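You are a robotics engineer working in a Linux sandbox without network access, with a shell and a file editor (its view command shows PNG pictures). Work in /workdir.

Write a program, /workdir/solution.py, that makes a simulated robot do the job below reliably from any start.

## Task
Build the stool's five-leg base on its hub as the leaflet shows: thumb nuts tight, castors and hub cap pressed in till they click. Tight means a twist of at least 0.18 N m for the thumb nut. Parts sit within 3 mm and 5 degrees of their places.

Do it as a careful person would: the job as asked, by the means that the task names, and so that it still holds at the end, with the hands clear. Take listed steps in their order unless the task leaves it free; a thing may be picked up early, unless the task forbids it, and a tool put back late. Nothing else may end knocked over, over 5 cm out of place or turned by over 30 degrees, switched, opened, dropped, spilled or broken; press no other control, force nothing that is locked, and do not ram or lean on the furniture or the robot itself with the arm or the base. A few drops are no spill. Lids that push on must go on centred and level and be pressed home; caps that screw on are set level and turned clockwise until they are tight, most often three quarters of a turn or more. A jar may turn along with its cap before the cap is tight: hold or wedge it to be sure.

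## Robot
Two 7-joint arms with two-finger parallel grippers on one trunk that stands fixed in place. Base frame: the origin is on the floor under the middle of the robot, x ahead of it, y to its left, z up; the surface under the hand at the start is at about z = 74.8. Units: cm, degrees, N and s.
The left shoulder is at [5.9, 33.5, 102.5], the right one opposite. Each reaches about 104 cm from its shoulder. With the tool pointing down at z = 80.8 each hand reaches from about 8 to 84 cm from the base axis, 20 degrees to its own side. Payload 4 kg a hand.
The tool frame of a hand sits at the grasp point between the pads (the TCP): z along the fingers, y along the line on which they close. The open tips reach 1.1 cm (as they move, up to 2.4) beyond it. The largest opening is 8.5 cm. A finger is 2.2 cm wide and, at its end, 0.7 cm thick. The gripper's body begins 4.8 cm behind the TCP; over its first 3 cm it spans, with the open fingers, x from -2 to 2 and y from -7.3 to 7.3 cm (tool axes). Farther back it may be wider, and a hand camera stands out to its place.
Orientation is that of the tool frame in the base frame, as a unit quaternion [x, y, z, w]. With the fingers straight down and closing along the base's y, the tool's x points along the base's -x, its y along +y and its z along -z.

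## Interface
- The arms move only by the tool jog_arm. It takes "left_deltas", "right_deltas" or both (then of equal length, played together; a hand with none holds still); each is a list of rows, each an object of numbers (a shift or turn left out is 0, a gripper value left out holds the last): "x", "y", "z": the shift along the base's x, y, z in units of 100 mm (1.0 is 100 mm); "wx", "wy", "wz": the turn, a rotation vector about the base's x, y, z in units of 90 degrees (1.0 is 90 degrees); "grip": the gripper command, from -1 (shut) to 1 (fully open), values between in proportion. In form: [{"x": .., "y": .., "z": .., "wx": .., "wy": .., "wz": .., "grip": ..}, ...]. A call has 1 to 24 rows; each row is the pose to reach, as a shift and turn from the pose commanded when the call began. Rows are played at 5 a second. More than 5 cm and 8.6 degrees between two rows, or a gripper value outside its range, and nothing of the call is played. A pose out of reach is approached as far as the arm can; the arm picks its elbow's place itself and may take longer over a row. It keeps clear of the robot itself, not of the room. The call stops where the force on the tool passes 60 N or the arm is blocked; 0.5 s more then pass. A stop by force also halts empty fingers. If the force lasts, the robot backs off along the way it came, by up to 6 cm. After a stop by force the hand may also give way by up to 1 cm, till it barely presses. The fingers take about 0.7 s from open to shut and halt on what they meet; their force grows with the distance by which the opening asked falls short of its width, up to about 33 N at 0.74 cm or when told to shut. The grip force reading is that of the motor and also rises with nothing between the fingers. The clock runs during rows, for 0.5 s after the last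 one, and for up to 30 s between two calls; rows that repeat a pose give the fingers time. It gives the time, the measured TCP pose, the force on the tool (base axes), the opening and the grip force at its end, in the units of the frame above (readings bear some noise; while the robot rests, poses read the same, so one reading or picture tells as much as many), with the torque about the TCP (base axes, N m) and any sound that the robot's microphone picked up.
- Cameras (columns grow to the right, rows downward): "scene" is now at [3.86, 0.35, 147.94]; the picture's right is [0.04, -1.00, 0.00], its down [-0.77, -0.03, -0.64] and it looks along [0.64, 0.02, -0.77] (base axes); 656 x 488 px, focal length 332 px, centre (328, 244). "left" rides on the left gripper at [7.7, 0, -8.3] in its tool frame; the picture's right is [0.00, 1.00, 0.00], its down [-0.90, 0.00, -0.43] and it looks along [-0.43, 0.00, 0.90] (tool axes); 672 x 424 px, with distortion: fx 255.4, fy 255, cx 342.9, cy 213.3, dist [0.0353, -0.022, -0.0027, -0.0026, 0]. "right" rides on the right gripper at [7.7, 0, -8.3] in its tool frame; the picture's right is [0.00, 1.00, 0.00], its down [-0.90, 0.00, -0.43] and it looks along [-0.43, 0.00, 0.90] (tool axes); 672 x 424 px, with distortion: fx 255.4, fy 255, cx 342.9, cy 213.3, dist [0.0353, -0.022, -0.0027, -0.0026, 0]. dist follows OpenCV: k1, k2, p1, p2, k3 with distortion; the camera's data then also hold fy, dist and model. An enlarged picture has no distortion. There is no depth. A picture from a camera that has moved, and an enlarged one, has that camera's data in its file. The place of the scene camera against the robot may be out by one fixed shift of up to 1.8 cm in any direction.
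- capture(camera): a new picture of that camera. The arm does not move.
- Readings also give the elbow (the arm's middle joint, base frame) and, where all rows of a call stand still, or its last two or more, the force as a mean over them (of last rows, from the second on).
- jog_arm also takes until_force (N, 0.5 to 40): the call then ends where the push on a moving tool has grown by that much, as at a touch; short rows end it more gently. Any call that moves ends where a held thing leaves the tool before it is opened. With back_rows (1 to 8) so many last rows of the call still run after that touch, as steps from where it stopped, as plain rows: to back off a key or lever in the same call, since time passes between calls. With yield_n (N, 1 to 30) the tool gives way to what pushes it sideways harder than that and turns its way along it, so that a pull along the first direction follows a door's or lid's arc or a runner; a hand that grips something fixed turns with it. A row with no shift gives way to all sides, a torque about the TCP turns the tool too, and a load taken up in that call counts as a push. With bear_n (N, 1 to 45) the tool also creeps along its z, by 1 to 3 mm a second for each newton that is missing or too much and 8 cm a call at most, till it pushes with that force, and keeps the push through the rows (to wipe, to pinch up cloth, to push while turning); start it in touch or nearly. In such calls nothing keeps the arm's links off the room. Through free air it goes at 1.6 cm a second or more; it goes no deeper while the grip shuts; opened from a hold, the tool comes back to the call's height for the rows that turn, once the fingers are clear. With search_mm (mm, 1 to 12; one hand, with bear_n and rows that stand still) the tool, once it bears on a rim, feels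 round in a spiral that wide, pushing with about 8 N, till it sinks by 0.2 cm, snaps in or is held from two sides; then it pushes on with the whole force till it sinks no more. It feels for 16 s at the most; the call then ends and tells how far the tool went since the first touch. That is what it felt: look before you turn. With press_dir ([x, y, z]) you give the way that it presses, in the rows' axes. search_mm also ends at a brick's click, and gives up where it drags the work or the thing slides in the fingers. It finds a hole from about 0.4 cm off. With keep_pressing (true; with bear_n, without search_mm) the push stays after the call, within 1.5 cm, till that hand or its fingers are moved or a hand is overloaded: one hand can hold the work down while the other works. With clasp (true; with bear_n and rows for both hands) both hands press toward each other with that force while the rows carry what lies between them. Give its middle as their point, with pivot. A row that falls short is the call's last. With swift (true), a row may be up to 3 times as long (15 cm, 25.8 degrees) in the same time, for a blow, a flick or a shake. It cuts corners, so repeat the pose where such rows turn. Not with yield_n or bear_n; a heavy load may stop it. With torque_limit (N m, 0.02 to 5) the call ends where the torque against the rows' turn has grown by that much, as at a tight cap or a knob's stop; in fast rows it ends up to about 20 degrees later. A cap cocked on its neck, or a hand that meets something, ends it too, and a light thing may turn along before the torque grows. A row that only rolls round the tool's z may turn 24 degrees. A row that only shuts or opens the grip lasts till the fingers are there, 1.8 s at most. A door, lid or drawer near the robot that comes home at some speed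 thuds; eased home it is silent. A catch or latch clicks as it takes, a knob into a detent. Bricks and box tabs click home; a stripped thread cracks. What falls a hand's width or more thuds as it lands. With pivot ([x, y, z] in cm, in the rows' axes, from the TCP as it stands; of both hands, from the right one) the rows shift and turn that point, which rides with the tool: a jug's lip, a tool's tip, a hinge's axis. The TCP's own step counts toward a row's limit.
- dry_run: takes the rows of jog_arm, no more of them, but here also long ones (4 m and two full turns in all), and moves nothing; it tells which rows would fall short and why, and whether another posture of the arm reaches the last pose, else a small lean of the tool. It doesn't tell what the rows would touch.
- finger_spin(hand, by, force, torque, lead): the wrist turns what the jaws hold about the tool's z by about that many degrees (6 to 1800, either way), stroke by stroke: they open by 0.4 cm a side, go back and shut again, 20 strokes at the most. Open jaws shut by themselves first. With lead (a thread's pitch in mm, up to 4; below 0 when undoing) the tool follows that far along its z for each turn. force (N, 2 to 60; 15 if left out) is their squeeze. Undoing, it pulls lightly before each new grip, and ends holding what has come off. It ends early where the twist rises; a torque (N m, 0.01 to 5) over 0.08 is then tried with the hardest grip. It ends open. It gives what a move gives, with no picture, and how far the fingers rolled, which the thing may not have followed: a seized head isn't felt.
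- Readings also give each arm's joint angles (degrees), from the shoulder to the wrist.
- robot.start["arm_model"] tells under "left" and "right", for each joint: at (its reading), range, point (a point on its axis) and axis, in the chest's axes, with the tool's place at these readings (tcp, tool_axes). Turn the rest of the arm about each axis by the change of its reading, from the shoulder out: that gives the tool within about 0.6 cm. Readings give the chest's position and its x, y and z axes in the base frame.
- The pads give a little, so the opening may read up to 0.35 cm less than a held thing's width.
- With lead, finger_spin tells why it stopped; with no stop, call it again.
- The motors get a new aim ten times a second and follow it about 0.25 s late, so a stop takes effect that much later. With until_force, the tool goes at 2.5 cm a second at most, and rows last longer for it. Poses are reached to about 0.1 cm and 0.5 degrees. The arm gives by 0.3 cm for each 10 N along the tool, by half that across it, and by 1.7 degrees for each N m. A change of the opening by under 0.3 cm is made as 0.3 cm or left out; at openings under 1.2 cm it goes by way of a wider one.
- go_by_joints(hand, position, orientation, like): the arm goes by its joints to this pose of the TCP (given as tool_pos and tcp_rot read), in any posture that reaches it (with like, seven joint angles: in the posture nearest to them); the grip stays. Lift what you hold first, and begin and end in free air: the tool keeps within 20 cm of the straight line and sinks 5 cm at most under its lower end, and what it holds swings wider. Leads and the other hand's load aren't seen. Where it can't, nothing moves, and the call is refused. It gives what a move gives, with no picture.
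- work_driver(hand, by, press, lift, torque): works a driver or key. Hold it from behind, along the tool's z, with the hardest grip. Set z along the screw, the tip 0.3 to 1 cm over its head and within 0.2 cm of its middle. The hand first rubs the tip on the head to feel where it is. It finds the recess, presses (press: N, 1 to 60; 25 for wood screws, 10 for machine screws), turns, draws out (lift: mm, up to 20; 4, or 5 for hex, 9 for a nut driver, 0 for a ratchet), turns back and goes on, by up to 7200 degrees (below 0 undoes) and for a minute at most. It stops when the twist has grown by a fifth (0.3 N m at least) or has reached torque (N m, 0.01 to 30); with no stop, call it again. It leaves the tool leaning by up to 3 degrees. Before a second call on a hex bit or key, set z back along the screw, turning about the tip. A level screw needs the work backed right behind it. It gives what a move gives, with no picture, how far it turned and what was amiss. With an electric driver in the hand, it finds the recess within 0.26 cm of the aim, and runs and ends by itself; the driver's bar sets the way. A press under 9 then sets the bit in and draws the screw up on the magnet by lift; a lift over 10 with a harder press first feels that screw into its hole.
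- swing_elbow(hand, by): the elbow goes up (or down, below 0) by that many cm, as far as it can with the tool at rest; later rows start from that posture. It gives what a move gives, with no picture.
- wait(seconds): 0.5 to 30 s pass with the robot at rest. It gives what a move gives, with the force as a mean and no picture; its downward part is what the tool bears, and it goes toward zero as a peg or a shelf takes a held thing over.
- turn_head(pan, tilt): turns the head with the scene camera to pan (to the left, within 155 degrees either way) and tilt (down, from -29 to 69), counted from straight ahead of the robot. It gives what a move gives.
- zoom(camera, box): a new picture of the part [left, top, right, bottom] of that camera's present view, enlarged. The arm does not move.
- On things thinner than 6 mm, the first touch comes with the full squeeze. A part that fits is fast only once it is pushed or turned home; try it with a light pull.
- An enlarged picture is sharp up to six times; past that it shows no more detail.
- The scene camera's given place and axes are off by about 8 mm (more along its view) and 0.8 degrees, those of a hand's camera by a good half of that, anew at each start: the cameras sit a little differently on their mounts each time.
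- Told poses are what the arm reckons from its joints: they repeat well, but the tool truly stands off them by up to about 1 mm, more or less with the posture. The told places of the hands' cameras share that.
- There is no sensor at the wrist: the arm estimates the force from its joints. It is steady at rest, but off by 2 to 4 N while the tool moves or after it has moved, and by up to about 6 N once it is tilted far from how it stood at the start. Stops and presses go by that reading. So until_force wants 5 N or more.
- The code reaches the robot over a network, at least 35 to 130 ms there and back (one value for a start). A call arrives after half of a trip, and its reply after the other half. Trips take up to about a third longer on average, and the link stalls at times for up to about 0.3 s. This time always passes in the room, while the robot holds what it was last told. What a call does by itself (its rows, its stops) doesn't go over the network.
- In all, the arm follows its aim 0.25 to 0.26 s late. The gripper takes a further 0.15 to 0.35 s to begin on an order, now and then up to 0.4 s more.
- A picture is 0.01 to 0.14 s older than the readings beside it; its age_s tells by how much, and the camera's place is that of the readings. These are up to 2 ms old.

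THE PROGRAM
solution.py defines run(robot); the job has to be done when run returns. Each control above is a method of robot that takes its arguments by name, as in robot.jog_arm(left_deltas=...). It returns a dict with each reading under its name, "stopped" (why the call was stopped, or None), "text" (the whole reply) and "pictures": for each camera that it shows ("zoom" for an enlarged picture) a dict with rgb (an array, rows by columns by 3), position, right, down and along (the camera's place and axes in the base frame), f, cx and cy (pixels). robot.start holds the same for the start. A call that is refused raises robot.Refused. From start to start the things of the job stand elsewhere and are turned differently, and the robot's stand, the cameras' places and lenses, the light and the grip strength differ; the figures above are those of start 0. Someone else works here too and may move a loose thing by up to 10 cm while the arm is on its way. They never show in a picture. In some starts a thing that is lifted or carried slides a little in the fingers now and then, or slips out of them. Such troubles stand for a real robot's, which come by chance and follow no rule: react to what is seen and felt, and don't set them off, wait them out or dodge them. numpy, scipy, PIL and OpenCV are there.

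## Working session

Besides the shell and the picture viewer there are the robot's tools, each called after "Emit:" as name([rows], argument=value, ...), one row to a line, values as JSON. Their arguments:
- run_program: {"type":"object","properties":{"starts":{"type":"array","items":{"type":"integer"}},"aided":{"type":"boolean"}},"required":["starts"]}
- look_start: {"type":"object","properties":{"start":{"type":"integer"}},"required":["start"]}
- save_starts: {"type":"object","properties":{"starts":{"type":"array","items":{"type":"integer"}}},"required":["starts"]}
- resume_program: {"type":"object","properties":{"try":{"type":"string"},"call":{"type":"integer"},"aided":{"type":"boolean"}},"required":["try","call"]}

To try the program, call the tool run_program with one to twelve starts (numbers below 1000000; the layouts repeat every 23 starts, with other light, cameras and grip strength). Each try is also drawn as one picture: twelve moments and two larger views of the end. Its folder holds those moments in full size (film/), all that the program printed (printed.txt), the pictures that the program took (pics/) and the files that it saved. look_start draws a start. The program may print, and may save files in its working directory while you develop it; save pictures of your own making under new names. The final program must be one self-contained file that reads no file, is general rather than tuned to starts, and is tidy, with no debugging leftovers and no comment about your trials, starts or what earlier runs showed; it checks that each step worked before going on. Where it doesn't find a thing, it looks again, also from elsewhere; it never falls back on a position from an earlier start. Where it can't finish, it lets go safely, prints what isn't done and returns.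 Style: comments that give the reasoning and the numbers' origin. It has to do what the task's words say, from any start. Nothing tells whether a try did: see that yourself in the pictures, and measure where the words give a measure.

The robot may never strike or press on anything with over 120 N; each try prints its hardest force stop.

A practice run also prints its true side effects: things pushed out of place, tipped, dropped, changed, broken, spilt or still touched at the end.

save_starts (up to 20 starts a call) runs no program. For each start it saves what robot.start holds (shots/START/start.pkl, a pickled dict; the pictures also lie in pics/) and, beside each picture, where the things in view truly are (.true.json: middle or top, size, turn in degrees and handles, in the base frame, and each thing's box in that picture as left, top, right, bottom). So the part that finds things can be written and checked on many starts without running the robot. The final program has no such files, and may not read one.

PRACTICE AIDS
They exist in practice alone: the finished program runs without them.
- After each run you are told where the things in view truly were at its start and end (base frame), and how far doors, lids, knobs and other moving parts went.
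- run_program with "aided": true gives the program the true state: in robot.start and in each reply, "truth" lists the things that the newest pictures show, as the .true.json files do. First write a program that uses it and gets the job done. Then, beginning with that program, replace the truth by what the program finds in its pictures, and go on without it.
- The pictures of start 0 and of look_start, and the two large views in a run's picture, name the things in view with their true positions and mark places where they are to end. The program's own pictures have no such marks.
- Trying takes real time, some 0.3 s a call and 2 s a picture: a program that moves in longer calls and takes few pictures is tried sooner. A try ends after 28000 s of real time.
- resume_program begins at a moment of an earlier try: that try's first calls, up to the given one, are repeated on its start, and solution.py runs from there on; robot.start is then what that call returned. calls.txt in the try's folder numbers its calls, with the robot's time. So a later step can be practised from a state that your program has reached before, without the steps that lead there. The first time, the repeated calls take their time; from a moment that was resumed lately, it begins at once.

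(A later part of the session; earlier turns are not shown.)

```bash
cd /workdir; cat dev/p30_vision.py
```

```text
# ----------------------------------------------------------------------------------------------
# Pictures. They are always read at points in space, so that lenses and zooms don't matter elsewhere.
# ----------------------------------------------------------------------------------------------

# Every picture is scaled so that the table and the wood have these colours.
STANDARD = {TABLE: (94, 114, 100), WOOD: (136, 119, 90)}
# The colours of the paints in pictures scaled that way, as means and spreads of three logarithms:
# brightness, red over green, and blue over green.
# Steel has a second colour for where it mirrors the wall, and black for holes in the wood.
COLOURS = [(BLACK, (3.1, 0, 0), (0.4, 0.1, 0.1)), (BLACK, (3.8, 0.13, -0.27), (0.25, 0.1, 0.15)),
           (DARK, (3.85, -0.01, -0.03), (0.4, 0.07, 0.07)), (GREY, (4.6, -0.01, 0), (0.3, 0.035, 0.05)),
           (STEEL, (4.9, -0.01, -0.01), (0.35, 0.035, 0.05)), (STEEL, (4.8, 0.04, -0.1), (0.25, 0.03, 0.05)),
           (RED, (4.3, 0.85, -0.1), (0.35, 0.22, 0.12)), (BRASS, (4.1, 0.28, -0.7), (0.5, 0.15, 0.27)),
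           (BLUE, (4.4, -0.4, 0.42), (0.35, 0.12, 0.12)), (WOOD, (4.72, 0.115, -0.25), (0.3, 0.035, 0.055)),
           (TABLE, (4.6, -0.165, -0.115), (0.3, 0.04, 0.035)), (PAPER, (5.1, 0.01, -0.03), (0.2, 0.03, 0.04))]
LEVELS = 64  # per channel in the table of colours; their steps grow with the brightness, up to 400


def colour_features(rgb):
    logs = np.log(rgb + 10)
    return np.stack([logs.mean(-1), logs[..., 0] - logs[..., 1], logs[..., 2] - logs[..., 1]], -1)


@functools.lru_cache(None)
def paint_table():
    """For every colour, the logarithm of how well each paint explains it: 0 at best, and -3 at worst."""
    levels = ((np.arange(LEVELS) + 0.5) / LEVELS) ** 2 * 400
    features = colour_features(np.stack(np.meshgrid(levels, levels, levels, indexing="ij"), -1).reshape(-1, 3))
    density = np.zeros((len(features), ROOM + 1))
    for paint, mean, spread in COLOURS:
        # Long tails, since shadows and reflections throw colours far off.
        density[:, paint] += (1 + np.sum(((features - mean) / spread) ** 2, 1) / 6) ** -4.5 / np.prod(spread)
    table = np.log(0.05 + 0.95 * density / density.max(1, keepdims=True))
    table[:, GRIPPER:] = 0
    return table.astype(np.float32)


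def likeness(colours):
    level = np.minimum(np.sqrt(colours / 400) * LEVELS, LEVELS - 1).astype(np.int32)
    return paint_table()[level @ np.array([LEVELS ** 2, LEVELS, 1], np.int32)]


class Camera:
    def __init__(self, name):
        self.name = name
        self.mount = np.eye(4)  # where the camera truly is, seen from its told place


class Picture:
    """A whole picture of one camera, with the enlarged parts that were taken from the same place."""

    def __init__(self, camera, shot, offset=(0, 0, 0), gripper=None):
        axes = Rotation.from_matrix(np.column_stack([shot["right"], shot["down"], shot["along"]])).as_matrix()
        self.camera, self.told, self.gripper = camera, pose(shot["position"] + np.array(offset), axes), gripper
        self.balance = np.ones(3, np.float32)
        self.tiles = [(shot, cv2.GaussianBlur(shot["rgb"].astype(np.float32), (0, 0), 0.7))]

    @property
    def frame(self):
        return self.told @ self.camera.mount

    @property
    def eye(self):
        return self.frame[:3, 3]

    def add(self, shot):
        """An enlarged part has its own exposure: match it to the whole picture."""
        image = cv2.GaussianBlur(shot["rgb"].astype(np.float32), (0, 0), 0.9)
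        v, u = np.mgrid[10:image.shape[0] - 10:8, 10:image.shape[1] - 10:8]
        rays = np.stack([u - shot["cx"], v - shot["cy"], np.full(u.shape, shot["f"])], -1)
        whole = self.read(0, self.slopes(carried(self.frame, rays)).reshape(-1, 2))[0].mean(0)
        self.tiles.append((shot, image * whole / image[v, u].mean((0, 1))))

    def cropped(self):
        """Only the enlarged parts."""
        part = copy.copy(self)
        part.tiles = self.tiles[1:]
        return part

    def slopes(self, points):
        frame = self.frame
        local = (points - frame[:3, 3]) @ frame[:3, :3]
        # The lens formula folds back beyond a slope of about 2, which is outside every picture.
        return np.clip(local[..., :2] / np.maximum(local[..., 2:], 1e-3), -1.8, 1.8)

    def pixels(self, slopes, tile=0):
        shot = self.tiles[tile][0]
        x, y = slopes[..., 0], slopes[..., 1]
        if shot.get("dist") is not None:
            k1, k2, p1, p2, k3 = shot["dist"]
            r = x * x + y * y
            radial = 1 + r * (k1 + r * (k2 + r * k3))
            x, y = x * radial + 2 * p1 * x * y + p2 * (r + 2 * x * x), y * radial + p1 * (r + 2 * y * y) + 2 * p2 * x * y
        return np.stack([shot["f"] * x + shot["cx"], shot.get("fy", shot["f"]) * y + shot["cy"]], -1)

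    def read(self, tile, slopes):
        """The colours of one tile along these slopes, and which of them lie inside it."""
        image = self.tiles[tile][1]
        uv = self.pixels(slopes, tile) - 0.5
        inside = np.all((uv > 1) & (uv < np.array(image.shape[1::-1]) - 2), 1)
        grid = np.resize(uv.astype(np.float32), (len(uv) // 1000 + 1, 1000, 2))
        return cv2.remap(image, grid, None, cv2.INTER_LINEAR).reshape(-1, 3)[:len(uv)], inside

    def colours(self, points):
        """The colours toward points of space, and the focal length that they were seen with (0: not seen)."""
        slopes = self.slopes(points).reshape(-1, 2)
        colours, focal = np.zeros((len(slopes), 3), np.float32), np.zeros(len(slopes))
        for tile in sorted(range(len(self.tiles)), key=lambda k: -self.tiles[k][0]["f"]):
            open_ = np.flatnonzero(focal == 0)
            if len(open_):
                values, inside = self.read(tile, slopes[open_])
                colours[open_[inside]], focal[open_[inside]] = values[inside], self.tiles[tile][0]["f"]
        return (colours * self.balance).reshape(points.shape), focal.reshape(points.shape[:-1])

    def set_balance(self, scene):
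        """Takes out exposure and colour cast, by the places that should show the table or the wood."""
        x, y = np.meshgrid(np.linspace(-1.2, 1.2, 60), np.linspace(-0.8, 0.8, 40))
        points = carried(self.frame, np.column_stack([x.ravel(), y.ravel(), np.ones(x.size)]))
        colours, focal = self.colours(points)
        paint = np.where(focal > 0, scene.sight(self, points)[1], ROOM)
        table, wood = colours[paint == TABLE], colours[paint == WOOD]
        if len(table):
            # Unknown things may cover much of the table, but it is the greenest thing of any size.
            red = colour_features(table)[:, 1]
            table = table[np.abs(red - np.percentile(red, 20)) < 0.06]
        ratios = np.concatenate([STANDARD[TABLE] / (table + 1), STANDARD[WOOD] / (wood + 1)])
        if len(ratios) > 10:
            level = np.exp(np.log(ratios).mean(1, keepdims=True))
            self.balance = (self.balance * np.median(level) * np.median(ratios / level, 0)).astype(np.float32)


# ----------------------------------------------------------------------------------------------
# Fitting a shape's edges to pictures
# ----------------------------------------------------------------------------------------------

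Edges = collections.namedtuple("Edges", "points outward length pixel miss fitting")


def match_edges(scene, picture, thing, T, reach, count=300):
    """Looks for the edges of a thing, supposed at T, up to reach cm from where they should show.

    For points on the edges it gives the way outward, the length that they stand for, the size of a
    pixel there, how far outward the picture has the edge, and how well that fits the paints (0 to 1).
    """
    eye = picture.eye
    points, outward, length, inner, outer = thing.kind.shape.outline(carried(inverse(T), eye), count)
    points, outward = carried(T, points), outward @ T[:3, :3].T
    distance, focal = np.linalg.norm(points - eye, axis=1), picture.colours(points)[1]
    depth, behind = scene.sight(picture, points + 0.12 * outward, thing)
    outer = np.where(outer < 0, behind, outer)
    keep = (focal > 0) & (depth > 1 - 0.4 / distance) & (outer != GRIPPER) & ((inner != outer) | (inner == STEEL))
    points, outward, inner, outer = points[keep], outward[keep], inner[keep], outer[keep]
    pixel = distance[keep] / focal[keep]
    step = np.maximum(reach / 10, 0.8 * pixel)[:, None]
    offsets = np.arange(-13, 14) * step
    line = points[:, None] + offsets[..., None] * outward[:, None]
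    aside = (np.cross(unit(points - eye), outward) * step)[:, None]
    colours, focal = picture.colours(np.stack([line - aside, line + aside]))
    colours, rows = colours.mean(0), np.arange(len(points))
    # An edge is a peak of the change of colour; it counts the more, the better the paints on its sides fit.
    change = np.linalg.norm(colours[:, 4:-2] - colours[:, 2:-4], axis=2) / (colours.mean((1, 2))[:, None] + 25)
    like = likeness(colours)
    side = ndimage.uniform_filter1d(like[rows, :, inner] - like[rows, :, outer], 3, axis=1)
    fitting = np.where((inner == STEEL)[:, None], 0.6, 0.08) + np.clip(side[:, 1:-5] - side[:, 5:-1], 0, 1)
    fitting = np.minimum(fitting, 1) * np.minimum(change / 0.12, 1) * (focal > 0).all((0, 2))[:, None]
    peak = change == ndimage.maximum_filter1d(change, 3, axis=1)
    peak[:, [0, -1]] = False
    near = np.exp(-0.5 * (offsets[:, 3:-3] / np.maximum(0.6 * reach, 2 * pixel)[:, None]) ** 2)
    k = np.argmax(peak * fitting * near * change ** 0.5, 1).clip(1, 19)
    a, b, c = change[rows, k - 1], change[rows, k], change[rows, k + 1]
    miss = offsets[rows, k + 3] + step[:, 0] * np.clip(0.5 * (a - c) / np.minimum(a - 2 * b + c, -1e-6), -1, 1)
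    return Edges(points, outward, length[keep], pixel, miss, (peak * fitting)[rows, k])


def leeway(shifts, turns, shift_axes=np.eye(4), turn_axes=np.eye(4)):
    """How far a pose may be off, along and about the axes of some frames: one way of being off per column."""
    return block_diag(shift_axes[:3, :3] * shifts, turn_axes[:3, :3] * turns)


def fit(scene, pictures, thing, T, spread, reaches, mount_spread=leeway(0, 0), count=300):
    """The pose near T at which the thing's edges best lie on those in the pictures.

    The spreads are leeways: of the thing about its middle, and of the mount of the pictures' camera,
    which is corrected along with it.
    """
    camera, spread, total = pictures[0].camera, block_diag(spread, mount_spread), np.zeros(12)
    for reach in reaches:
        centre = carried(T, thing.kind.shape.middle)
        matches = [match_edges(scene, picture, thing, T, reach, count) for picture in pictures]
        rows = np.vstack([np.hstack([m.outward, np.radians(np.cross(m.points - centre, m.outward)),
                                     -m.outward @ picture.frame[:3, :3],
                                     np.radians(np.cross(m.outward, m.points - picture.eye) @ picture.frame[:3, :3])])
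                          for picture, m in zip(pictures, matches)]) @ spread
        edges = Edges(*map(np.concatenate, zip(*matches)))
        scale, weight = np.maximum(reach / 4, 0.7 * edges.pixel), edges.fitting * edges.length ** 0.5
        # The errors of neighbouring points are alike, so a picture counts as only 25 of them.
        weight *= 25 * len(pictures) / (weight.sum() + 5) / scale ** 2
        step = np.zeros(12)
        for widen in (3, 2, 1, 1):
            trusted = rows.T * weight / (1 + ((edges.miss - rows @ step) / (widen * scale)) ** 2) ** 2
            step = np.linalg.solve(trusted @ rows + np.eye(12), trusted @ edges.miss - total)
        total += step
        T = pose(centre) @ nudge((spread @ step)[:6]) @ pose(-centre) @ T
        camera.mount = camera.mount @ nudge((spread @ step)[6:])
    return T


def edge_evidence(scene, picture, thing, T):
    """The length of the thing's edges that the picture shows where they should be, and of all in view."""
    edges = match_edges(scene, picture, thing, T, 0.15, 400)
    close = np.exp(-0.5 * (edges.miss / (0.04 + 0.7 * edges.pixel)) ** 2)
    return np.sum(edges.length * edges.fitting * close), edges.length.sum() + 0.5
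```

```bash
cd /workdir; cat dev/p40_scene.py
```

```text
# ----------------------------------------------------------------------------------------------
# The scene: what is known to be on the table, and finding what isn't yet
# ----------------------------------------------------------------------------------------------

SIDE = 29  # a template is this many cells wide
ROLLS = np.arange(0.0, 360, 10)
SURE = 0.55  # a wrong pose finds up to about half of its edges in a picture


def frame_along(way):
    """A pose whose z points this way."""
    return swing(EZ, way)


def square(cells, size):
    """A square grid of points in the plane z = 0, with x growing along each row."""
    steps = (np.arange(cells) - (cells - 1) / 2) * size
    x, y = np.meshgrid(steps, steps)
    return np.stack([x, y, 0 * x], -1)


class Kind:
    """A sort of thing: its shape, how many there are, and which of its axes is up when it lies flat."""

    def __init__(self, name, pieces, count, rests, round_=False, spacing=0.3):
        self.name, self.shape, self.count, self.round = name, Shape(pieces, spacing), count, round_
        self.rests = np.array(rests, float)
        self.paints = np.unique(self.shape.paints)
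        self.cell = 2 * self.shape.radius / (SIDE - 1)

    def templates(self):
        """Frames that look at the shape from all round, and where each of them sees each paint."""
        if self.round:
            frames = turn(EY, np.arange(0.0, 181, 10))
        else:
            # A spiral spreads 160 ways evenly, about 16 degrees apart.
            k = np.arange(160) + 0.5
            frames = turn(EZ, 137.508 * k) @ turn(EY, np.degrees(np.arccos(1 - k / 80)))
        grid, far, seen = square(SIDE, self.cell).reshape(-1, 3), 40 * self.shape.radius, []
        for frame in frames[:, :3, :3]:
            face = self.shape.cast(self.shape.middle - far * frame[:, 2], (grid + far * EZ) @ frame.T)[1]
            seen.append((face >= 0) & (self.shape.paints[face] == self.paints[:, None]))
        return frames, np.array(seen, np.float32).reshape(len(frames), -1)

    def tilt(self, T):
        """How far a pose is from lying flat."""
        return np.min([angle_between(T[..., 2, :3], rest) for rest in self.rests], 0)

    def levelled(self, T):
        rest = self.rests[np.argmax(self.rests @ T[2, :3])]
        centre = pose(carried(T, self.shape.middle))
        return centre @ swing(T[:3, :3] @ rest, EZ) @ inverse(centre) @ T


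STAND = Kind("hub", stand_pieces(), 1, [EZ], spacing=0.5)
KIT = Kind("kit", kit_pieces(), 1, [EZ], spacing=0.7)
LEAFLET = Kind("leaflet", leaflet_pieces(), 1, [EZ], spacing=1)
LEG = Kind("leg", leg_pieces(), 5, [EZ, -EZ, EY, -EY])
RING = Kind("clamp ring", ring_pieces(), 1, [EZ, -EZ], round_=True)
NUT = Kind("thumb nut", nut_pieces(), 5, [EZ, -EZ], round_=True)
# A castor lies on a wheel's face, leans by its weight in a hole (2.5 degrees), or rests on its hood and its stem.
ON_ITS_HOOD = np.array([-0.735, 0, 0.678])
CASTOR = Kind("castor", castor_pieces(), 5, [EY, -EY, (-0.044, 0, 0.999), ON_ITS_HOOD])
CAP = Kind("hub cap", cap_pieces(), 1, [EZ, -EZ], round_=True)
FIXTURES, PARTS = (STAND, KIT, LEAFLET), (LEG, RING, NUT, CASTOR, CAP)


class Thing:
    def __init__(self, kind, T):
        self.kind, self.pose = kind, T
        self.fixed = kind in FIXTURES  # also true of a part once it is in its seat
        self.score = self.colour = self.edges = 0.0  # how well it explains the picture that it was found in
        self.trust = 0.0  # in its pose: the share of its edges that a hand's camera found, or half that of the head's
        self.seen_in = None  # the last picture that showed it there

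    @property
    def likely(self):
        return self.score > 0 and self.colour > 0.2 and self.colour / 3 + self.edges > 0.6

    @property
    def centre(self):
        return carried(self.pose, self.kind.shape.middle)


class Heights:
    """A map of the top of everything. What lies under an overhang counts as filled."""

    CELL, CORNER, CELLS = 0.2, np.array([-10.0, -95.0]), (950, 650)

    def __init__(self, scene, things):
        self.scene, self.things, self.table_height = scene, things, scene.table_height
        self.top = np.full(self.CELLS, scene.table_height, np.float32)
        # The wall is right behind the table.
        self.top[:, int(self.cell(scene.table.max(0))[0]):] = 200
        quads = np.concatenate([carried(t.pose, t.kind.shape.quads[t.kind.shape.normals @ t.pose[2, :3] > 0.01])
                                for t in things] + [np.zeros((0, 4, 3))])
        heights, corners = quads[..., 2].max(1), np.round(16 * self.cell(quads)).astype(np.int32)
        for k in np.argsort(heights):
            cv2.fillConvexPoly(self.top, corners[k], float(heights[k]), shift=4)
        for kit in (thing for thing in things if thing.kind is KIT):
            for hole in (kit.pose @ RAIL_HOLES)[:, :3, 3]:
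                cv2.circle(self.top, np.round(self.cell(hole)).astype(int).tolist(), 3, hole[2] - STEM_LENGTH, -1)
        self.grown = {0: self.top}

    def loose(self):
        """The same map without the fixed things."""
        return Heights(self.scene, [thing for thing in self.things if not thing.fixed])

    def cell(self, points):
        return (points[..., :2] - self.CORNER) / self.CELL

    def rise(self, points, margin=0):
        """How far the points lie under the map, with everything grown sideways by the margin (or shrunk)."""
        if margin not in self.grown:
            size = 2 * round(abs(margin) / self.CELL) + 1
            disc = cv2.getStructuringElement(cv2.MORPH_ELLIPSE, (size, size))
            self.grown[margin] = (cv2.dilate if margin > 0 else cv2.erode)(self.top, disc)
        x, y = np.moveaxis((self.cell(points) + 0.5).astype(int), -1, 0)
        return self.grown[margin][y.clip(0, self.CELLS[0] - 1), x.clip(0, self.CELLS[1] - 1)] - points[..., 2]


class Scene:
    def __init__(self):
        # The task's figure for the height, and the area in reach, serve till the table has been seen.
        self.table_height = 74.5
        self.table = np.array([(30.0, -55), (85, -55), (85, 55), (30, 55)])
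        self.things = []
        self.ground = Heights(self, [])  # what loose things can lie on

    def all(self, kind):
        return [thing for thing in self.things if thing.kind is kind]

    def loose(self, kind=None):
        return [thing for thing in self.things if not thing.fixed and kind in (None, thing.kind)]

    def within_table(self, points):
        """How far points lie inside the table's edge."""
        along = unit(np.roll(self.table, -1, 0) - self.table)
        inward = np.column_stack([-along[:, 1], along[:, 0]])
        return np.min(points[..., :2] @ inward.T - np.sum(self.table * inward, 1), -1)

    def sight(self, picture, points, without=None):
        """What should show toward these points: its distance, as a share of theirs, and its paint."""
        eye = picture.eye
        rays = points - eye
        depth = (self.table_height - eye[2]) / np.minimum(rays[:, 2], -1e-6)
        paint = np.where(self.within_table(eye + depth[:, None] * rays) > 0.3, TABLE, ROOM)
        ways = unit(rays)
        bodies = [(thing.kind.shape, thing.pose) for thing in self.things if thing is not without]
        for shape, T in bodies + ([picture.gripper] if picture.gripper else []):
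            to_middle = carried(T, shape.middle) - eye
            tangent = to_middle @ to_middle - shape.radius ** 2
            near = np.flatnonzero(ways @ to_middle > (np.sqrt(tangent) if tangent > 0 else -np.inf))
            if len(near):
                far, face = shape.cast(carried(inverse(T), eye), rays[near] @ T[:3, :3])
                first = far < depth[near]
                depth[near[first]], paint[near[first]] = far[first], shape.paints[face[first]]
        return depth, paint

    def gains(self, picture, grid, without=None):
        """Toward a grid of points: how much better each paint explains the colour than the known things do."""
        colours, focal = picture.colours(grid)
        depth, paint = (a.reshape(focal.shape) for a in self.sight(picture, grid.reshape(-1, 3), without))
        like = likeness(colours)
        # A paint that should show in the next cell will do too, as nothing is known quite exactly.
        expected = ndimage.maximum_filter(paint[..., None] == np.arange(ROOM + 1), (3, 3, 1))
        gain = like - np.where(expected, like, -9).max(-1, keepdims=True)
        gain[(focal == 0) | expected[..., PAPER:].any(-1)] = 0
        return gain, depth

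    def find_table(self, picture):
        """The table's edge is the smallest rectangle round the largest patch of its colour."""
        grid = square(400, 0.5) + (60, 0, self.table_height)
        colours, focal = picture.colours(grid)
        green = ndimage.binary_opening((likeness(colours)[..., TABLE] > -0.3) & (focal > 0), iterations=2)
        patches, count = ndimage.label(green)
        sizes = np.bincount(patches.ravel(), minlength=count + 2)[1:]
        large = np.isin(patches, 1 + np.flatnonzero(sizes > 0.1 * sizes.max()))
        if large.any():
            self.table = cv2.boxPoints(cv2.minAreaRect(grid[large][:, :2].astype(np.float32))).astype(float)

    def guesses(self, picture, kind, seed):
        """Poses of this kind of thing near the seed that its templates suggest, the best first, with their gains."""
        frames, templates = kind.templates
        for stride, span in ((2, 6), (1, 2)):
            # The grid is square to the line of sight, but laid level, which takes the perspective out of flat things.
            view = pose(seed) @ frame_along(unit(seed - picture.eye))
            size = 2 * int(0.71 * SIDE + 1.42 * stride * span) + 1
            grid = carried(view, square(size, kind.cell))
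            grid -= (grid[..., 2:] - seed[2]) * view[:3, 2] / view[2, 2]
            gain = np.ascontiguousarray(self.gains(picture, grid)[0][..., kind.paints])
            side, scores = SIDE + 2 * stride * span, []
            for roll in turn(EZ, ROLLS)[:, :2, :2]:
                warp = np.column_stack([roll, (size - 1) / 2 - roll.sum(1) * (side - 1) / 2])
                rolled = cv2.warpAffine(gain, warp, (side, side), flags=cv2.INTER_LINEAR | cv2.WARP_INVERSE_MAP)
                windows = np.lib.stride_tricks.sliding_window_view(np.atleast_3d(rolled), (SIDE, SIDE), (0, 1))
                scores.append(windows[::stride, ::stride].reshape(-1, templates.shape[1]) @ templates.T)
            scores = np.array(scores) * kind.cell ** 2
            rolls = (view @ turn(EZ, ROLLS))[:, None]
            poses = rolls @ inverse(frames)
            scores, place = scores.max(1), scores.argmax(1)
            middles = (rolls[..., :3, :3] @ square(2 * span + 1, stride * kind.cell).reshape(-1, 3, 1)[place])[..., 0]
            middles += seed - middles[..., 2:] * view[:3, 2] / view[2, 2]
            poses[..., :3, 3] = middles - poses[..., :3, :3] @ kind.shape.middle
            if kind in FIXTURES:
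                # Fixtures stand upright and face the worker's side of the table.
                scores[(kind.tilt(poses) > 13) | (np.abs(heading(poses[..., :3, 0])) > 40)] = -np.inf
            order = np.argsort(-scores, None)
            seed = middles.reshape(-1, 3)[order[0]]
        return poses.reshape(-1, 4, 4)[order], scores.ravel()[order]

    def rested(self, picture, kind, T, shrink=0.6):
        """The pose moved along the line of sight till its lowest points rest on the table or on something fixed."""
        way = carried(T, kind.shape.middle) - picture.eye
        points = carried(T, kind.shape.edge_points)
        points = points[points[:, 2] < points[:, 2].min() + 0.3]
        moves = (self.table_height - points[:, 2].min() + np.arange(0, 10, 0.05))[:, None] * way / way[2]
        if kind in FIXTURES:
            return pose(moves[0]) @ T
        # The map is shrunk, so that a thing that lies against a side isn't lifted onto it.
        clear = self.ground.rise(points[::2] + moves[:, None], -min(shrink, 0.2) if kind is RING else -shrink).max(1) < 0.03
        return pose(moves[np.argmax(clear)]) @ T

    def appraise(self, picture, kind, T):
        """A thing at this pose, with a score for how well it explains the picture."""
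        thing, eye = Thing(kind, T), picture.eye
        thing.seen_in = picture
        grid = carried(pose(thing.centre) @ frame_along(unit(thing.centre - eye)), square(43, kind.cell / 1.4))
        gain, known = self.gains(picture, grid)
        depth, face = kind.shape.cast(carried(inverse(T), eye), (grid.reshape(-1, 3) - eye) @ T[:3, :3])
        gain = gain.reshape(len(face), -1)[np.arange(len(face)), kind.shape.paints[face]]
        gain = gain[depth < known.ravel() + 1 / np.linalg.norm(thing.centre - eye)]
        shown, length = edge_evidence(self, picture, thing, T)
        thing.colour, thing.edges = gain.sum() / max(1, np.sum(face >= 0)), shown / length
        thing.trust = thing.edges if picture.gripper else thing.edges / 2
        # Sizes count as at the table's distance, or else a pose would gain just by being farther away.
        scale = (eye[2] - self.table_height) / (eye[2] - thing.centre[2])
        # A quarter of any edges meet some edge of the picture by chance.
        thing.score = gain.sum() * (scale * kind.cell / 1.4) ** 2 + 2 * scale * (shown - 0.25 * length)
        return thing

    def settle(self, picture, kind, T, flat):
        """The thing that comes of fitting a pose to the picture, lying flat or any way up."""
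        wide = max(0.45, 2.2 * kind.cell)
        thing = Thing(kind, T)
        view, turns = frame_along(unit(thing.centre - picture.eye)), (0, 0, 10) if flat else 12
        spread = leeway((wide, wide, 0), turns) if kind in FIXTURES else leeway((wide, wide, 0.7), turns, view)
        T = fit(self, [picture], thing, T, spread, (wide, wide, 0.7 * wide, 0.45 * wide), count=200)
        if kind is RING:
            T = T @ turn(EZ, ring_turn(picture, T))
        T = fit(self, [picture], thing, T, spread, (0.3 * wide, 0.2, 0.12), count=250)
        # One picture tells the distance only by the size; the surface under the thing tells it better.
        on_surface = min((self.rested(picture, kind, T, shrink) for shrink in (0.6, 0)), key=lambda R: abs(R[2, 3] - T[2, 3]))
        supported = abs(on_surface[2, 3] - T[2, 3]) < 0.02 * np.linalg.norm(thing.centre - picture.eye)
        thing = self.appraise(picture, kind, on_surface if supported else T)
        # Most things lie flat on something fixed, so any other pose has to be clearly better.
        thing.score *= (1 if flat else 0.93) * (1 if supported else 0.93)
        if kind is CASTOR and self.would_topple(thing.pose):
            thing.score, thing.edges, thing.trust = 0.6 * np.array([thing.score, thing.edges, thing.trust])
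        return thing

    def would_topple(self, T):
        """A castor can only stand with its stem in a hole. From above it looks much the same when turned right round."""
        holes = [hole for kit in self.all(KIT) for hole in kit.pose @ RAIL_HOLES]
        holes += [leg.pose @ shift(LEG_LENGTH) for leg in self.all(LEG)]
        stem = carried(T, STEM_MIDDLE)
        return angle_between(T[:3, 2], EZ) < 40 and all(np.linalg.norm(stem[:2] - hole[:2, 3]) > 1 for hole in holes)

    def identify(self, picture, seed, kinds):
        """The thing of one of these kinds that best explains what shows at the seed, or None."""
        guesses = {kind: self.guesses(picture, kind, seed) for kind in kinds}
        top = max(scores[0] for _, scores in guesses.values())
        best = None
        for flat, (kind, (poses, scores)) in itertools.product((True, False), guesses.items()):
            if not flat and (kind in FIXTURES or (best and best.edges > 0.75)):
                continue
            left = poses[(scores > max((0.5 if flat else 0.75) * top, 1)) & (kind.tilt(poses) < (16 if flat else 180))]
            for _ in range(6 if kind is LEG and flat else 4):
                if len(left):
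                    guess = self.rested(picture, kind, kind.levelled(left[0]) if flat else left[0])
                    best = best_of([best, self.settle(picture, kind, guess, flat)])
                    left = left[turned_apart(kind, left, left[0]) > (12 if kind in FIXTURES else 30)]
        return best

    def search(self, picture, kinds, centre, radius):
        """Adds the things of these kinds that show within the radius and that aren't known yet."""
        size, widest = (0.4, 4) if kinds is PARTS else (1.0, 20)
        grid = square(2 * int(radius / size), size) + (*centre[:2], self.table_height + 2)
        tried = self.within_table(grid) < -3
        gain, misses = None, 0
        while misses < 10:
            missing = self.missing(kinds)
            if not missing:
                return
            if gain is None:
                gain = self.gains(picture, grid)[0].clip(0)
            strength = [ndimage.gaussian_filter(gain[..., kind.paints].max(-1), min(kind.shape.radius, widest) / 4 / size)
                        for kind in missing]
            strongest = np.max(strength, 0) * ~tried
            at = np.unravel_index(np.argmax(strongest), tried.shape)
            if strongest[at] < 0.9:
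                return
            thing = self.identify(picture, grid[at], [k for k, s in zip(missing, strength) if s[at] > 0.5 * strongest[at]])
            tried |= np.linalg.norm(grid - grid[at], axis=-1) < 4 * size
            if thing is None:
                misses += 1
                continue
            if thing.edges < 0.4 and kinds is PARTS:
                # The seed may have been on the thing's rim: try again from its middle, at the seed's height.
                seed = thing.centre + (thing.centre - picture.eye) * (grid[at][2] - thing.centre[2]) / (thing.centre - picture.eye)[2]
                thing = best_of([thing, self.identify(picture, seed, [thing.kind])])
            self.things.append(thing)
            gain = None

    def in_view(self, picture, thing):
        """The share of a thing that the picture would show."""
        points = carried(thing.pose, thing.kind.shape.corners)
        return np.mean((picture.colours(points)[1] > 0) & (self.sight(picture, points, thing)[0] > 0.97))

    def reconsider(self, picture, thing):
        """Fits a loose thing anew, or forgets it if the picture shows that it isn't there."""
        self.things.remove(thing)
        kind = thing.kind
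        fits = [self.settle(picture, kind, kind.levelled(thing.pose), True)] if kind.tilt(thing.pose) < 8 else []
        if not fits or fits[0].edges < 0.8:
            fits.append(self.settle(picture, kind, thing.pose, False))
        # Against the room, or against things of its own colour, only the edges can tell that it is still there.
        same = best_of(fits) or next((other for other in fits if other.edges > 0.65), None)
        agrees = same and np.linalg.norm(same.centre - thing.centre) < 0.8 and turned_apart(kind, same.pose, thing.pose) < 12
        # Some sides of a part tell little about its pose, and such a view doesn't overrule a better one at once.
        if agrees and thing.trust >= SURE:
            same.score *= 1.3
        best = same if same and same.edges > 0.7 else best_of([same, self.identify(picture, thing.centre, [kind])])
        if best and (best.trust >= min(SURE, thing.trust) or np.linalg.norm(best.centre - thing.centre) > 2.5):
            thing = best
        elif agrees:
            thing.seen_in = picture
        elif best or self.appraise(picture, kind, thing.pose).colour > 0.8:
            thing.trust *= 0.7
        else:
            return
        self.things.append(thing)

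    def refresh(self, picture, centre, radius):
        """Brings what is known of the loose things within the radius up to date."""
        self.ground = Heights(self, [thing for thing in self.things if thing.fixed])
        for thing in sorted(self.loose(), key=lambda thing: np.linalg.norm(thing.centre - picture.eye)):
            if np.linalg.norm((thing.centre - centre)[:2]) < radius and self.in_view(picture, thing) > 0.55:
                self.reconsider(picture, thing)
        # A thing that somebody has moved is up to 10 cm away.
        self.search(picture, PARTS, centre, radius + 10)

    def missing(self, kinds):
        return [kind for kind in kinds if len(self.all(kind)) < kind.count]


def best_of(things):
    return max((thing for thing in things if thing and thing.likely), key=lambda thing: thing.score, default=None)


def turned_apart(kind, poses, T):
    """By how many degrees poses of a kind differ from T in a way that matters."""
    if kind.round:
        return angle_between(poses[..., :3, 2], T[:3, 2])
    return np.linalg.norm(step_of(inverse(T) @ poses)[..., 3:], axis=-1)


def ring_turn(picture, T):
    """By how much the ring has to be turned for its holes to lie where the plate shows five spots."""
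    radii = np.array([(STUD_CIRCLE + step, 0, RING_PLATE) for step in (-0.7, 0, 0.7)])
    colours, focal = picture.colours(carried(T @ turn(EZ, np.arange(360.0)), radii))
    spots = np.min([np.abs(colours[:, 1] - colours[:, k]).sum(1) for k in (0, 2)], 0) * (focal > 0).all(1)
    return np.argmax(ndimage.uniform_filter1d(np.sqrt(spots).reshape(5, 72).sum(0), 7, mode="wrap"))
```

```bash
cd /workdir; cat dev/p50_robot.py
```

```text
# ----------------------------------------------------------------------------------------------
# The arms
# ----------------------------------------------------------------------------------------------

SHOULDER = np.array([5.9, 33.5, 102.5])  # the left one, from the task's text
UPPER_ARM, FOREARM, HAND = 42.1, 31.4, 31.0  # from the arm's model; the hand runs from the wrist to the TCP
HAND_CAMERA, HAND_CAMERA_WAY = np.array([7.7, 0, -8.3]), np.array([-0.43, 0, 0.9])  # in the tool frame, from the task's text
GIVE = 0.03  # cm per N along the tool, from the task's text
# Beside the table and out of the head's view of it; the joint angles follow from the arm's model, with the elbow up.
PARKING, PARKED_JOINTS = np.array([30, 73, 99, 0, 0, 0, -10.0]), [-59, 24, 0, 87, 0, 69, 69]
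HOVER = 8.0  # this far back along the fingers, the hand camera has the grasp point in the middle of its picture

Posture = collections.namedtuple("Posture", "stretch bend twist roll azimuth room reach slant")


class Setback(Exception):
    """A step went otherwise than planned."""


def tool_pose(coordinates):
    """The tool's pose from seven numbers: position, lean from upright as a rotation vector, and the camera's heading."""
    coordinates = np.asarray(coordinates, float)
    return nudge(coordinates[..., :6]) @ turn(EZ, coordinates[..., 6]) @ turn(EX, 180)


def tool_coordinates(T):
    lean = swing(-EZ, T[:3, 2])
    return np.array([*T[:3, 3], *step_of(lean)[3:], heading((inverse(lean) @ T)[:3, 0])])


def lean_of(T):
    return angle_between(T[..., :3, 2], -EZ)


def in_steps(corners, length, degrees=7.5):
    """Tool poses along straight lines through these coordinates, the first left out, at most so far apart."""
    steps = []
    for a, b in zip(corners, corners[1:]):
        turning = np.linalg.norm((b - a)[3:6]) + abs((b - a)[6])
        count = int(max(np.linalg.norm((b - a)[:3]) / length, turning / degrees)) + 1
        steps.extend(np.linspace(a, b, count + 1)[1:])
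    return tool_pose(steps)


@functools.lru_cache(None)
def gripper_points(closed, opened):
    """Points on the fingers, as they stand at both openings, and points on the rest of the hand."""
    def thinned(pieces, spacing):
        shape = Shape(pieces, spacing)
        points = np.vstack([pieces[0][0].reshape(-1, 3), pieces[1][0].reshape(-1, 3), shape.corners, shape.edge_points])
        return points[np.unique(np.round(points / spacing), axis=0, return_index=True)[1]]

    return np.vstack([thinned(finger_pieces(opening), 0.7) for opening in {closed, opened}]), thinned(body_pieces(), 2.0)


def headroom(heights, T, closed, opened, margin):
    """How far the gripper stays above the map at tool poses T, with the margin to the sides."""
    fingers, body = gripper_points(round(closed, 1), round(opened, 1))
    return -np.maximum(heights.rise(carried(T, fingers), margin).max(-1), heights.rise(carried(T, body), 1.0).max(-1) + 0.6)


class Link:
    """Passes calls to the robot and keeps its newest readings."""

    def __init__(self, robot):
        self.robot, self.readings, self.sounds = robot, robot.start, []

    def call(self, control, **arguments):
        try:
            reply = getattr(self.robot, control)(**arguments)
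        except self.robot.Refused as refusal:
            raise Setback(f"{control} was refused: {refusal}") from refusal
        if "left_tool_pos" in reply:
            self.readings = reply
        self.sounds.append(str(reply.get("heard", "")))
        return reply

    def has_clicked(self):
        return any("snap" in sound or "click" in sound for sound in self.sounds)

    def picture(self, camera, boxes, **known):
        """A whole picture, and enlarged parts of it. boxes(picture) gives their corners in pixels."""
        picture = Picture(camera, self.call("capture", camera=camera.name)["pictures"][camera.name], **known)
        size = np.array(picture.tiles[0][1].shape[1::-1], float)
        for low, high in boxes(picture):
            # A zoom keeps the picture's proportions, and shows no more detail beyond six times.
            half = size / 2 * np.clip(np.max((high - low) / size), 1 / 6, 0.9)
            middle = np.clip((low + high) / 2, half, size - half)
            reply = self.call("zoom", camera=camera.name, box=[*map(float, middle - half), *map(float, middle + half)])
            picture.add(reply["pictures"]["zoom"])
        return picture


class Arm:
    def __init__(self, link, name):
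        self.link, self.name, self.camera = link, name, Camera(name)
        self.side = 1 if name == "left" else -1
        self.shoulder = SHOULDER * (1, self.side, 1)
        self.gripping = False
        self.offset = np.zeros(3)  # makes the told places of the two arms agree
        self.parking = tool_pose(PARKING * (1, self.side, 1, 1, 1, 1, self.side))

    def reading(self, what):
        return self.link.readings[f"{self.name}_{what}"]

    @property
    def tool(self):
        return pose(self.reading("tool_pos") + self.offset, Rotation.from_quat(self.reading("tcp_rot")).as_matrix())

    @property
    def opening(self):
        return self.reading("grip_width")

    @property
    def holds_something(self):
        return self.gripping and self.opening > 0.9

    def posture(self, T):
        """How the arm would stand for these tool poses, with its elbow up and, as it likes it, a little outward."""
        x, z = T[..., :3, 0], T[..., :3, 2]
        line = T[..., :3, 3] - HAND * z - self.shoulder
        stretch, along = np.linalg.norm(line, axis=-1, keepdims=True), unit(line)
        up = unit(EZ - along * along[..., 2:])
        foot = (UPPER_ARM ** 2 - FOREARM ** 2 + stretch ** 2) / (2 * stretch)
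        aside = unit(up + 0.15 * self.side * np.cross(up, along))
        elbow = foot * along + np.sqrt(np.maximum(UPPER_ARM ** 2 - foot ** 2, 1)) * aside
        forearm = line - elbow
        hinge = unit(np.cross(forearm, z))
        roll = np.degrees(np.arctan2(np.sum(x * hinge, -1), np.sum(x * np.cross(z, hinge), -1)))
        twist = angle_between(hinge, np.cross(elbow, forearm))
        # The wrist's room is its distance from the line between the shoulders.
        wrist = line + self.shoulder
        room = np.hypot(wrist[..., 0] - SHOULDER[0], np.maximum(np.abs(wrist[..., 1]) - SHOULDER[1], 0))
        # The upper arm's slant is counted from upright, toward the wrist.
        level = line * (1, 1, 0)
        slant = 90 - angle_between(elbow, level)
        return Posture(stretch[..., 0], angle_between(forearm, z), twist, roll, heading(line), room, level, slant)

    def strain(self, T):
        """A cost that grows toward the ends of the joints' ranges, and is infinite beyond them."""
        p = self.posture(T)
        # Each entry: a value, where it begins to be awkward, and where it ends. The hard ends keep a little
        # inside the arm's model: elbow 2 to 145 degrees, wrist bend 117, last joint 175. With the upper arm
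        # upright the first and third joints are in line, and wind up against each other.
        ranges = [(p.stretch, 66, 72.3), (-p.stretch, -33, -25.3), (p.bend, 95, 112), (p.twist, 60, 140),
                  (np.abs(p.roll), 110, 150), (-p.room, -17, -9), (-p.slant, -18, -4)]
        shares = np.array([np.maximum(0, (value - easy) / (end - easy)) for value, easy, end in ranges])
        return np.where(shares.max(0) > 1, np.inf, (shares ** 2).sum(0) + np.maximum(0, 25 - p.bend) / 25)

    def route(self, start, target, heights, load=np.zeros((0, 3)), roll=None):
        """The corners of a way that lifts the gripper and its load just enough to clear everything."""
        a, b = tool_coordinates(start), tool_coordinates(target)
        # The last joint can't pass its stop, so the hand may have to turn the long way round.
        now, then = self.posture(start), self.posture(target)
        expected = then.roll - (now.roll if roll is None else roll) + wrapped(then.azimuth - now.azimuth)
        b[6] = a[6] + expected + wrapped(b[6] - a[6] - expected)
        count = int(max(np.linalg.norm((b - a)[:3]) / 2.5, np.linalg.norm((b - a)[3:]) / 7)) + 1
        line = np.linspace(a, b, count + 1)
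        if count > 1:
            # The wrist goes round the shoulder, not over it; 42 cm out the upper arm slants by about 20 degrees.
            reach = self.posture(tool_pose(line)).reach
            radius = np.linalg.norm(reach, axis=1)
            line[:, :3] += unit(reach) * np.maximum(0, np.linspace(*np.minimum(radius[[0, -1]], 42), count + 1) - radius)[:, None]
            points = carried(tool_pose(line), np.vstack([*gripper_points(4.0, 8.5), load]))
            rise = heights.rise(points, 1.6)
            # The wall is no thing to go over. Any loose thing that isn't on the map is under 6 cm high.
            rise = np.maximum(np.where(rise < 50, rise, 0) + 1.5, heights.table_height + 6 - points[..., 2])
            need = ndimage.maximum_filter1d(line[:, 2] + rise.max(1), 3)
            line[:, 2] = np.maximum(line[:, 2], np.minimum(np.maximum.accumulate(need), np.maximum.accumulate(need[::-1])[::-1]))
        corners = np.vstack([a, line, b])
        return corners[np.append(True, np.abs(np.diff(corners, axis=0)).max(1) > 0)]

    @property
    def roll(self):
        return -self.side * self.reading("joint angles")[6]

    def rows(self, start, poses):
        shifts = (poses[:, :3, 3] - start[:3, 3]) / 10
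        turns = step_of(poses @ inverse(start))[:, 3:] / 90
        return [dict(zip(("x", "y", "z", "wx", "wy", "wz"), map(float, row))) for row in np.hstack([shifts, turns])]

    def jog(self, rows, **options):
        reply = self.link.call("jog_arm", **{f"{self.name}_deltas": rows}, **options)
        if "left the tool" in (reply["stopped"] or ""):
            self.gripping = False
            raise Setback("a part slipped out of the fingers")
        return reply

    def play(self, poses, **options):
        """Moves through the poses, and tells whether that went to the end."""
        start = self.tool
        # 23 rows turn by less than half a turn, so that their rotation vectors don't jump.
        for part in np.array_split(poses, (len(poses) + 22) // 23):
            if self.jog(self.rows(start, part), **options)["stopped"]:
                return False
            start = part[-1]
        return True

    def is_at(self, target, length, degrees):
        return bool(are_near(self.tool, target, length, degrees))

    def move(self, target, step=1.5, **options):
        """Goes straight to a pose nearby, and tells whether it got there."""
        a, b = tool_coordinates(self.tool), tool_coordinates(target)
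        b[6] = a[6] + wrapped(b[6] - a[6])
        return self.play(in_steps([a, b], step, 5), **options) and self.is_at(target, 0.5, 3)

    def move_exactly(self, target):
        """A second move takes out what the first one has left over."""
        return self.move(target) and (self.is_at(target, 0.025, 0.2) or self.move(target))

    def travel(self, target, heights, load=np.zeros((0, 3))):
        corners = self.route(self.tool, target, heights, load, self.roll)
        if len(corners) > 1 and not (self.play(in_steps(corners, 3.0)) and self.is_at(target, 0.7, 3)):
            raise Setback(f"the {self.name} arm fell short of a pose")

    def can_follow(self, targets, heights):
        """Asks the robot whether it would reach these poses one after the other."""
        corners = [tool_coordinates(self.tool)]
        for k, target in enumerate(targets):
            route = self.route(targets[k - 1] if k else self.tool, target, heights, roll=None if k else self.roll)
            route[:, 6] += 360 * np.round((corners[-1][6] - route[0, 6]) / 360)
            corners.extend(route[np.unique(np.linspace(0, len(route) - 1, 7).round().astype(int))[1:]])
        rows = self.rows(self.tool, tool_pose(corners[1:]))
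        return not any("short" in key for key in self.link.call("dry_run", **{f"{self.name}_deltas": rows}))

    def push(self, force, **options):
        """Presses down, and then takes the push off again."""
        self.jog([{}] * (1 if options else 7), bear_n=force, press_dir=[0, 0, -1], **options)
        self.jog([{"z": GIVE * float(np.clip(self.reading("force")[2], 0, force)) / 10}])

    def grip(self, opening):
        """Sets the fingers' opening; 0 is the hardest grip."""
        self.gripping = opening == 0
        self.jog([{"grip": float(min(opening / 4.25 - 1, 1))}])

    def look(self, scene, point, radius):
        """A picture from where the hand is, with what lies within the radius of the point enlarged."""
        def boxes(picture):
            middle = picture.pixels(picture.slopes(point))
            half = picture.tiles[0][0]["f"] * radius / np.linalg.norm(point - picture.eye)
            return [(middle - half, middle + half)]

        gripper = gripper_shape(round(self.opening, 1)), self.tool
        picture = self.link.picture(self.camera, boxes, offset=self.offset, gripper=gripper)
        picture.set_balance(scene)
        return picture

    def viewpoints(self, point, distance, heights):
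        """Tool poses in reach and in free air from which the camera looks at the point, with their strains."""
        leans = np.vstack([np.zeros(3)] + [carried(turn(EZ, np.arange(0.0, 360, 45)), lean * EX) for lean in (20, 35)])
        poses = tool_pose([[*point, *lean, yaw] for lean in leans for yaw in range(0, 360, 30)])
        poses = poses @ pose(-HAND_CAMERA - distance * HAND_CAMERA_WAY)
        strain = self.strain(poses) + lean_of(poses) / 40
        good = np.isfinite(strain) & (headroom(heights, poses, 8.5, 8.5, 1.6) > 3)
        return poses[good], strain[good]

    @property
    def is_wound_up(self):
        """Whether the shoulder has flipped over or the elbow has drifted far aside, which the planner doesn't count on."""
        first, second, third = self.reading("joint angles")[:3]
        return abs(first) > 125 or second < 0 or abs(third) > 90

    def raise_elbow(self, tolerance):
        """The elbow drifts aside as the arm works, which uses up the last joint's range. The planner counts on it being up."""
        if abs(wrapped(self.roll - self.posture(self.tool).roll)) > tolerance:
            self.link.call("swing_elbow", hand=self.name, by=15)

    def park(self, heights):
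        if self.is_at(self.parking, 1, 5) and not self.is_wound_up:
            return
        try:
            self.travel(self.parking, heights)
        except Setback:
            self.move(shift(z=max(0, heights.table_height + 30 - self.tool[2, 3])) @ self.tool)
        if self.is_wound_up or not self.is_at(self.parking, 1, 5):
            self.link.call("go_by_joints", hand=self.name, position=(self.parking[:3, 3] - self.offset).tolist(),
                           orientation=Rotation.from_matrix(self.parking[:3, :3]).as_quat().tolist(), like=PARKED_JOINTS)
        else:
            self.raise_elbow(8)
```

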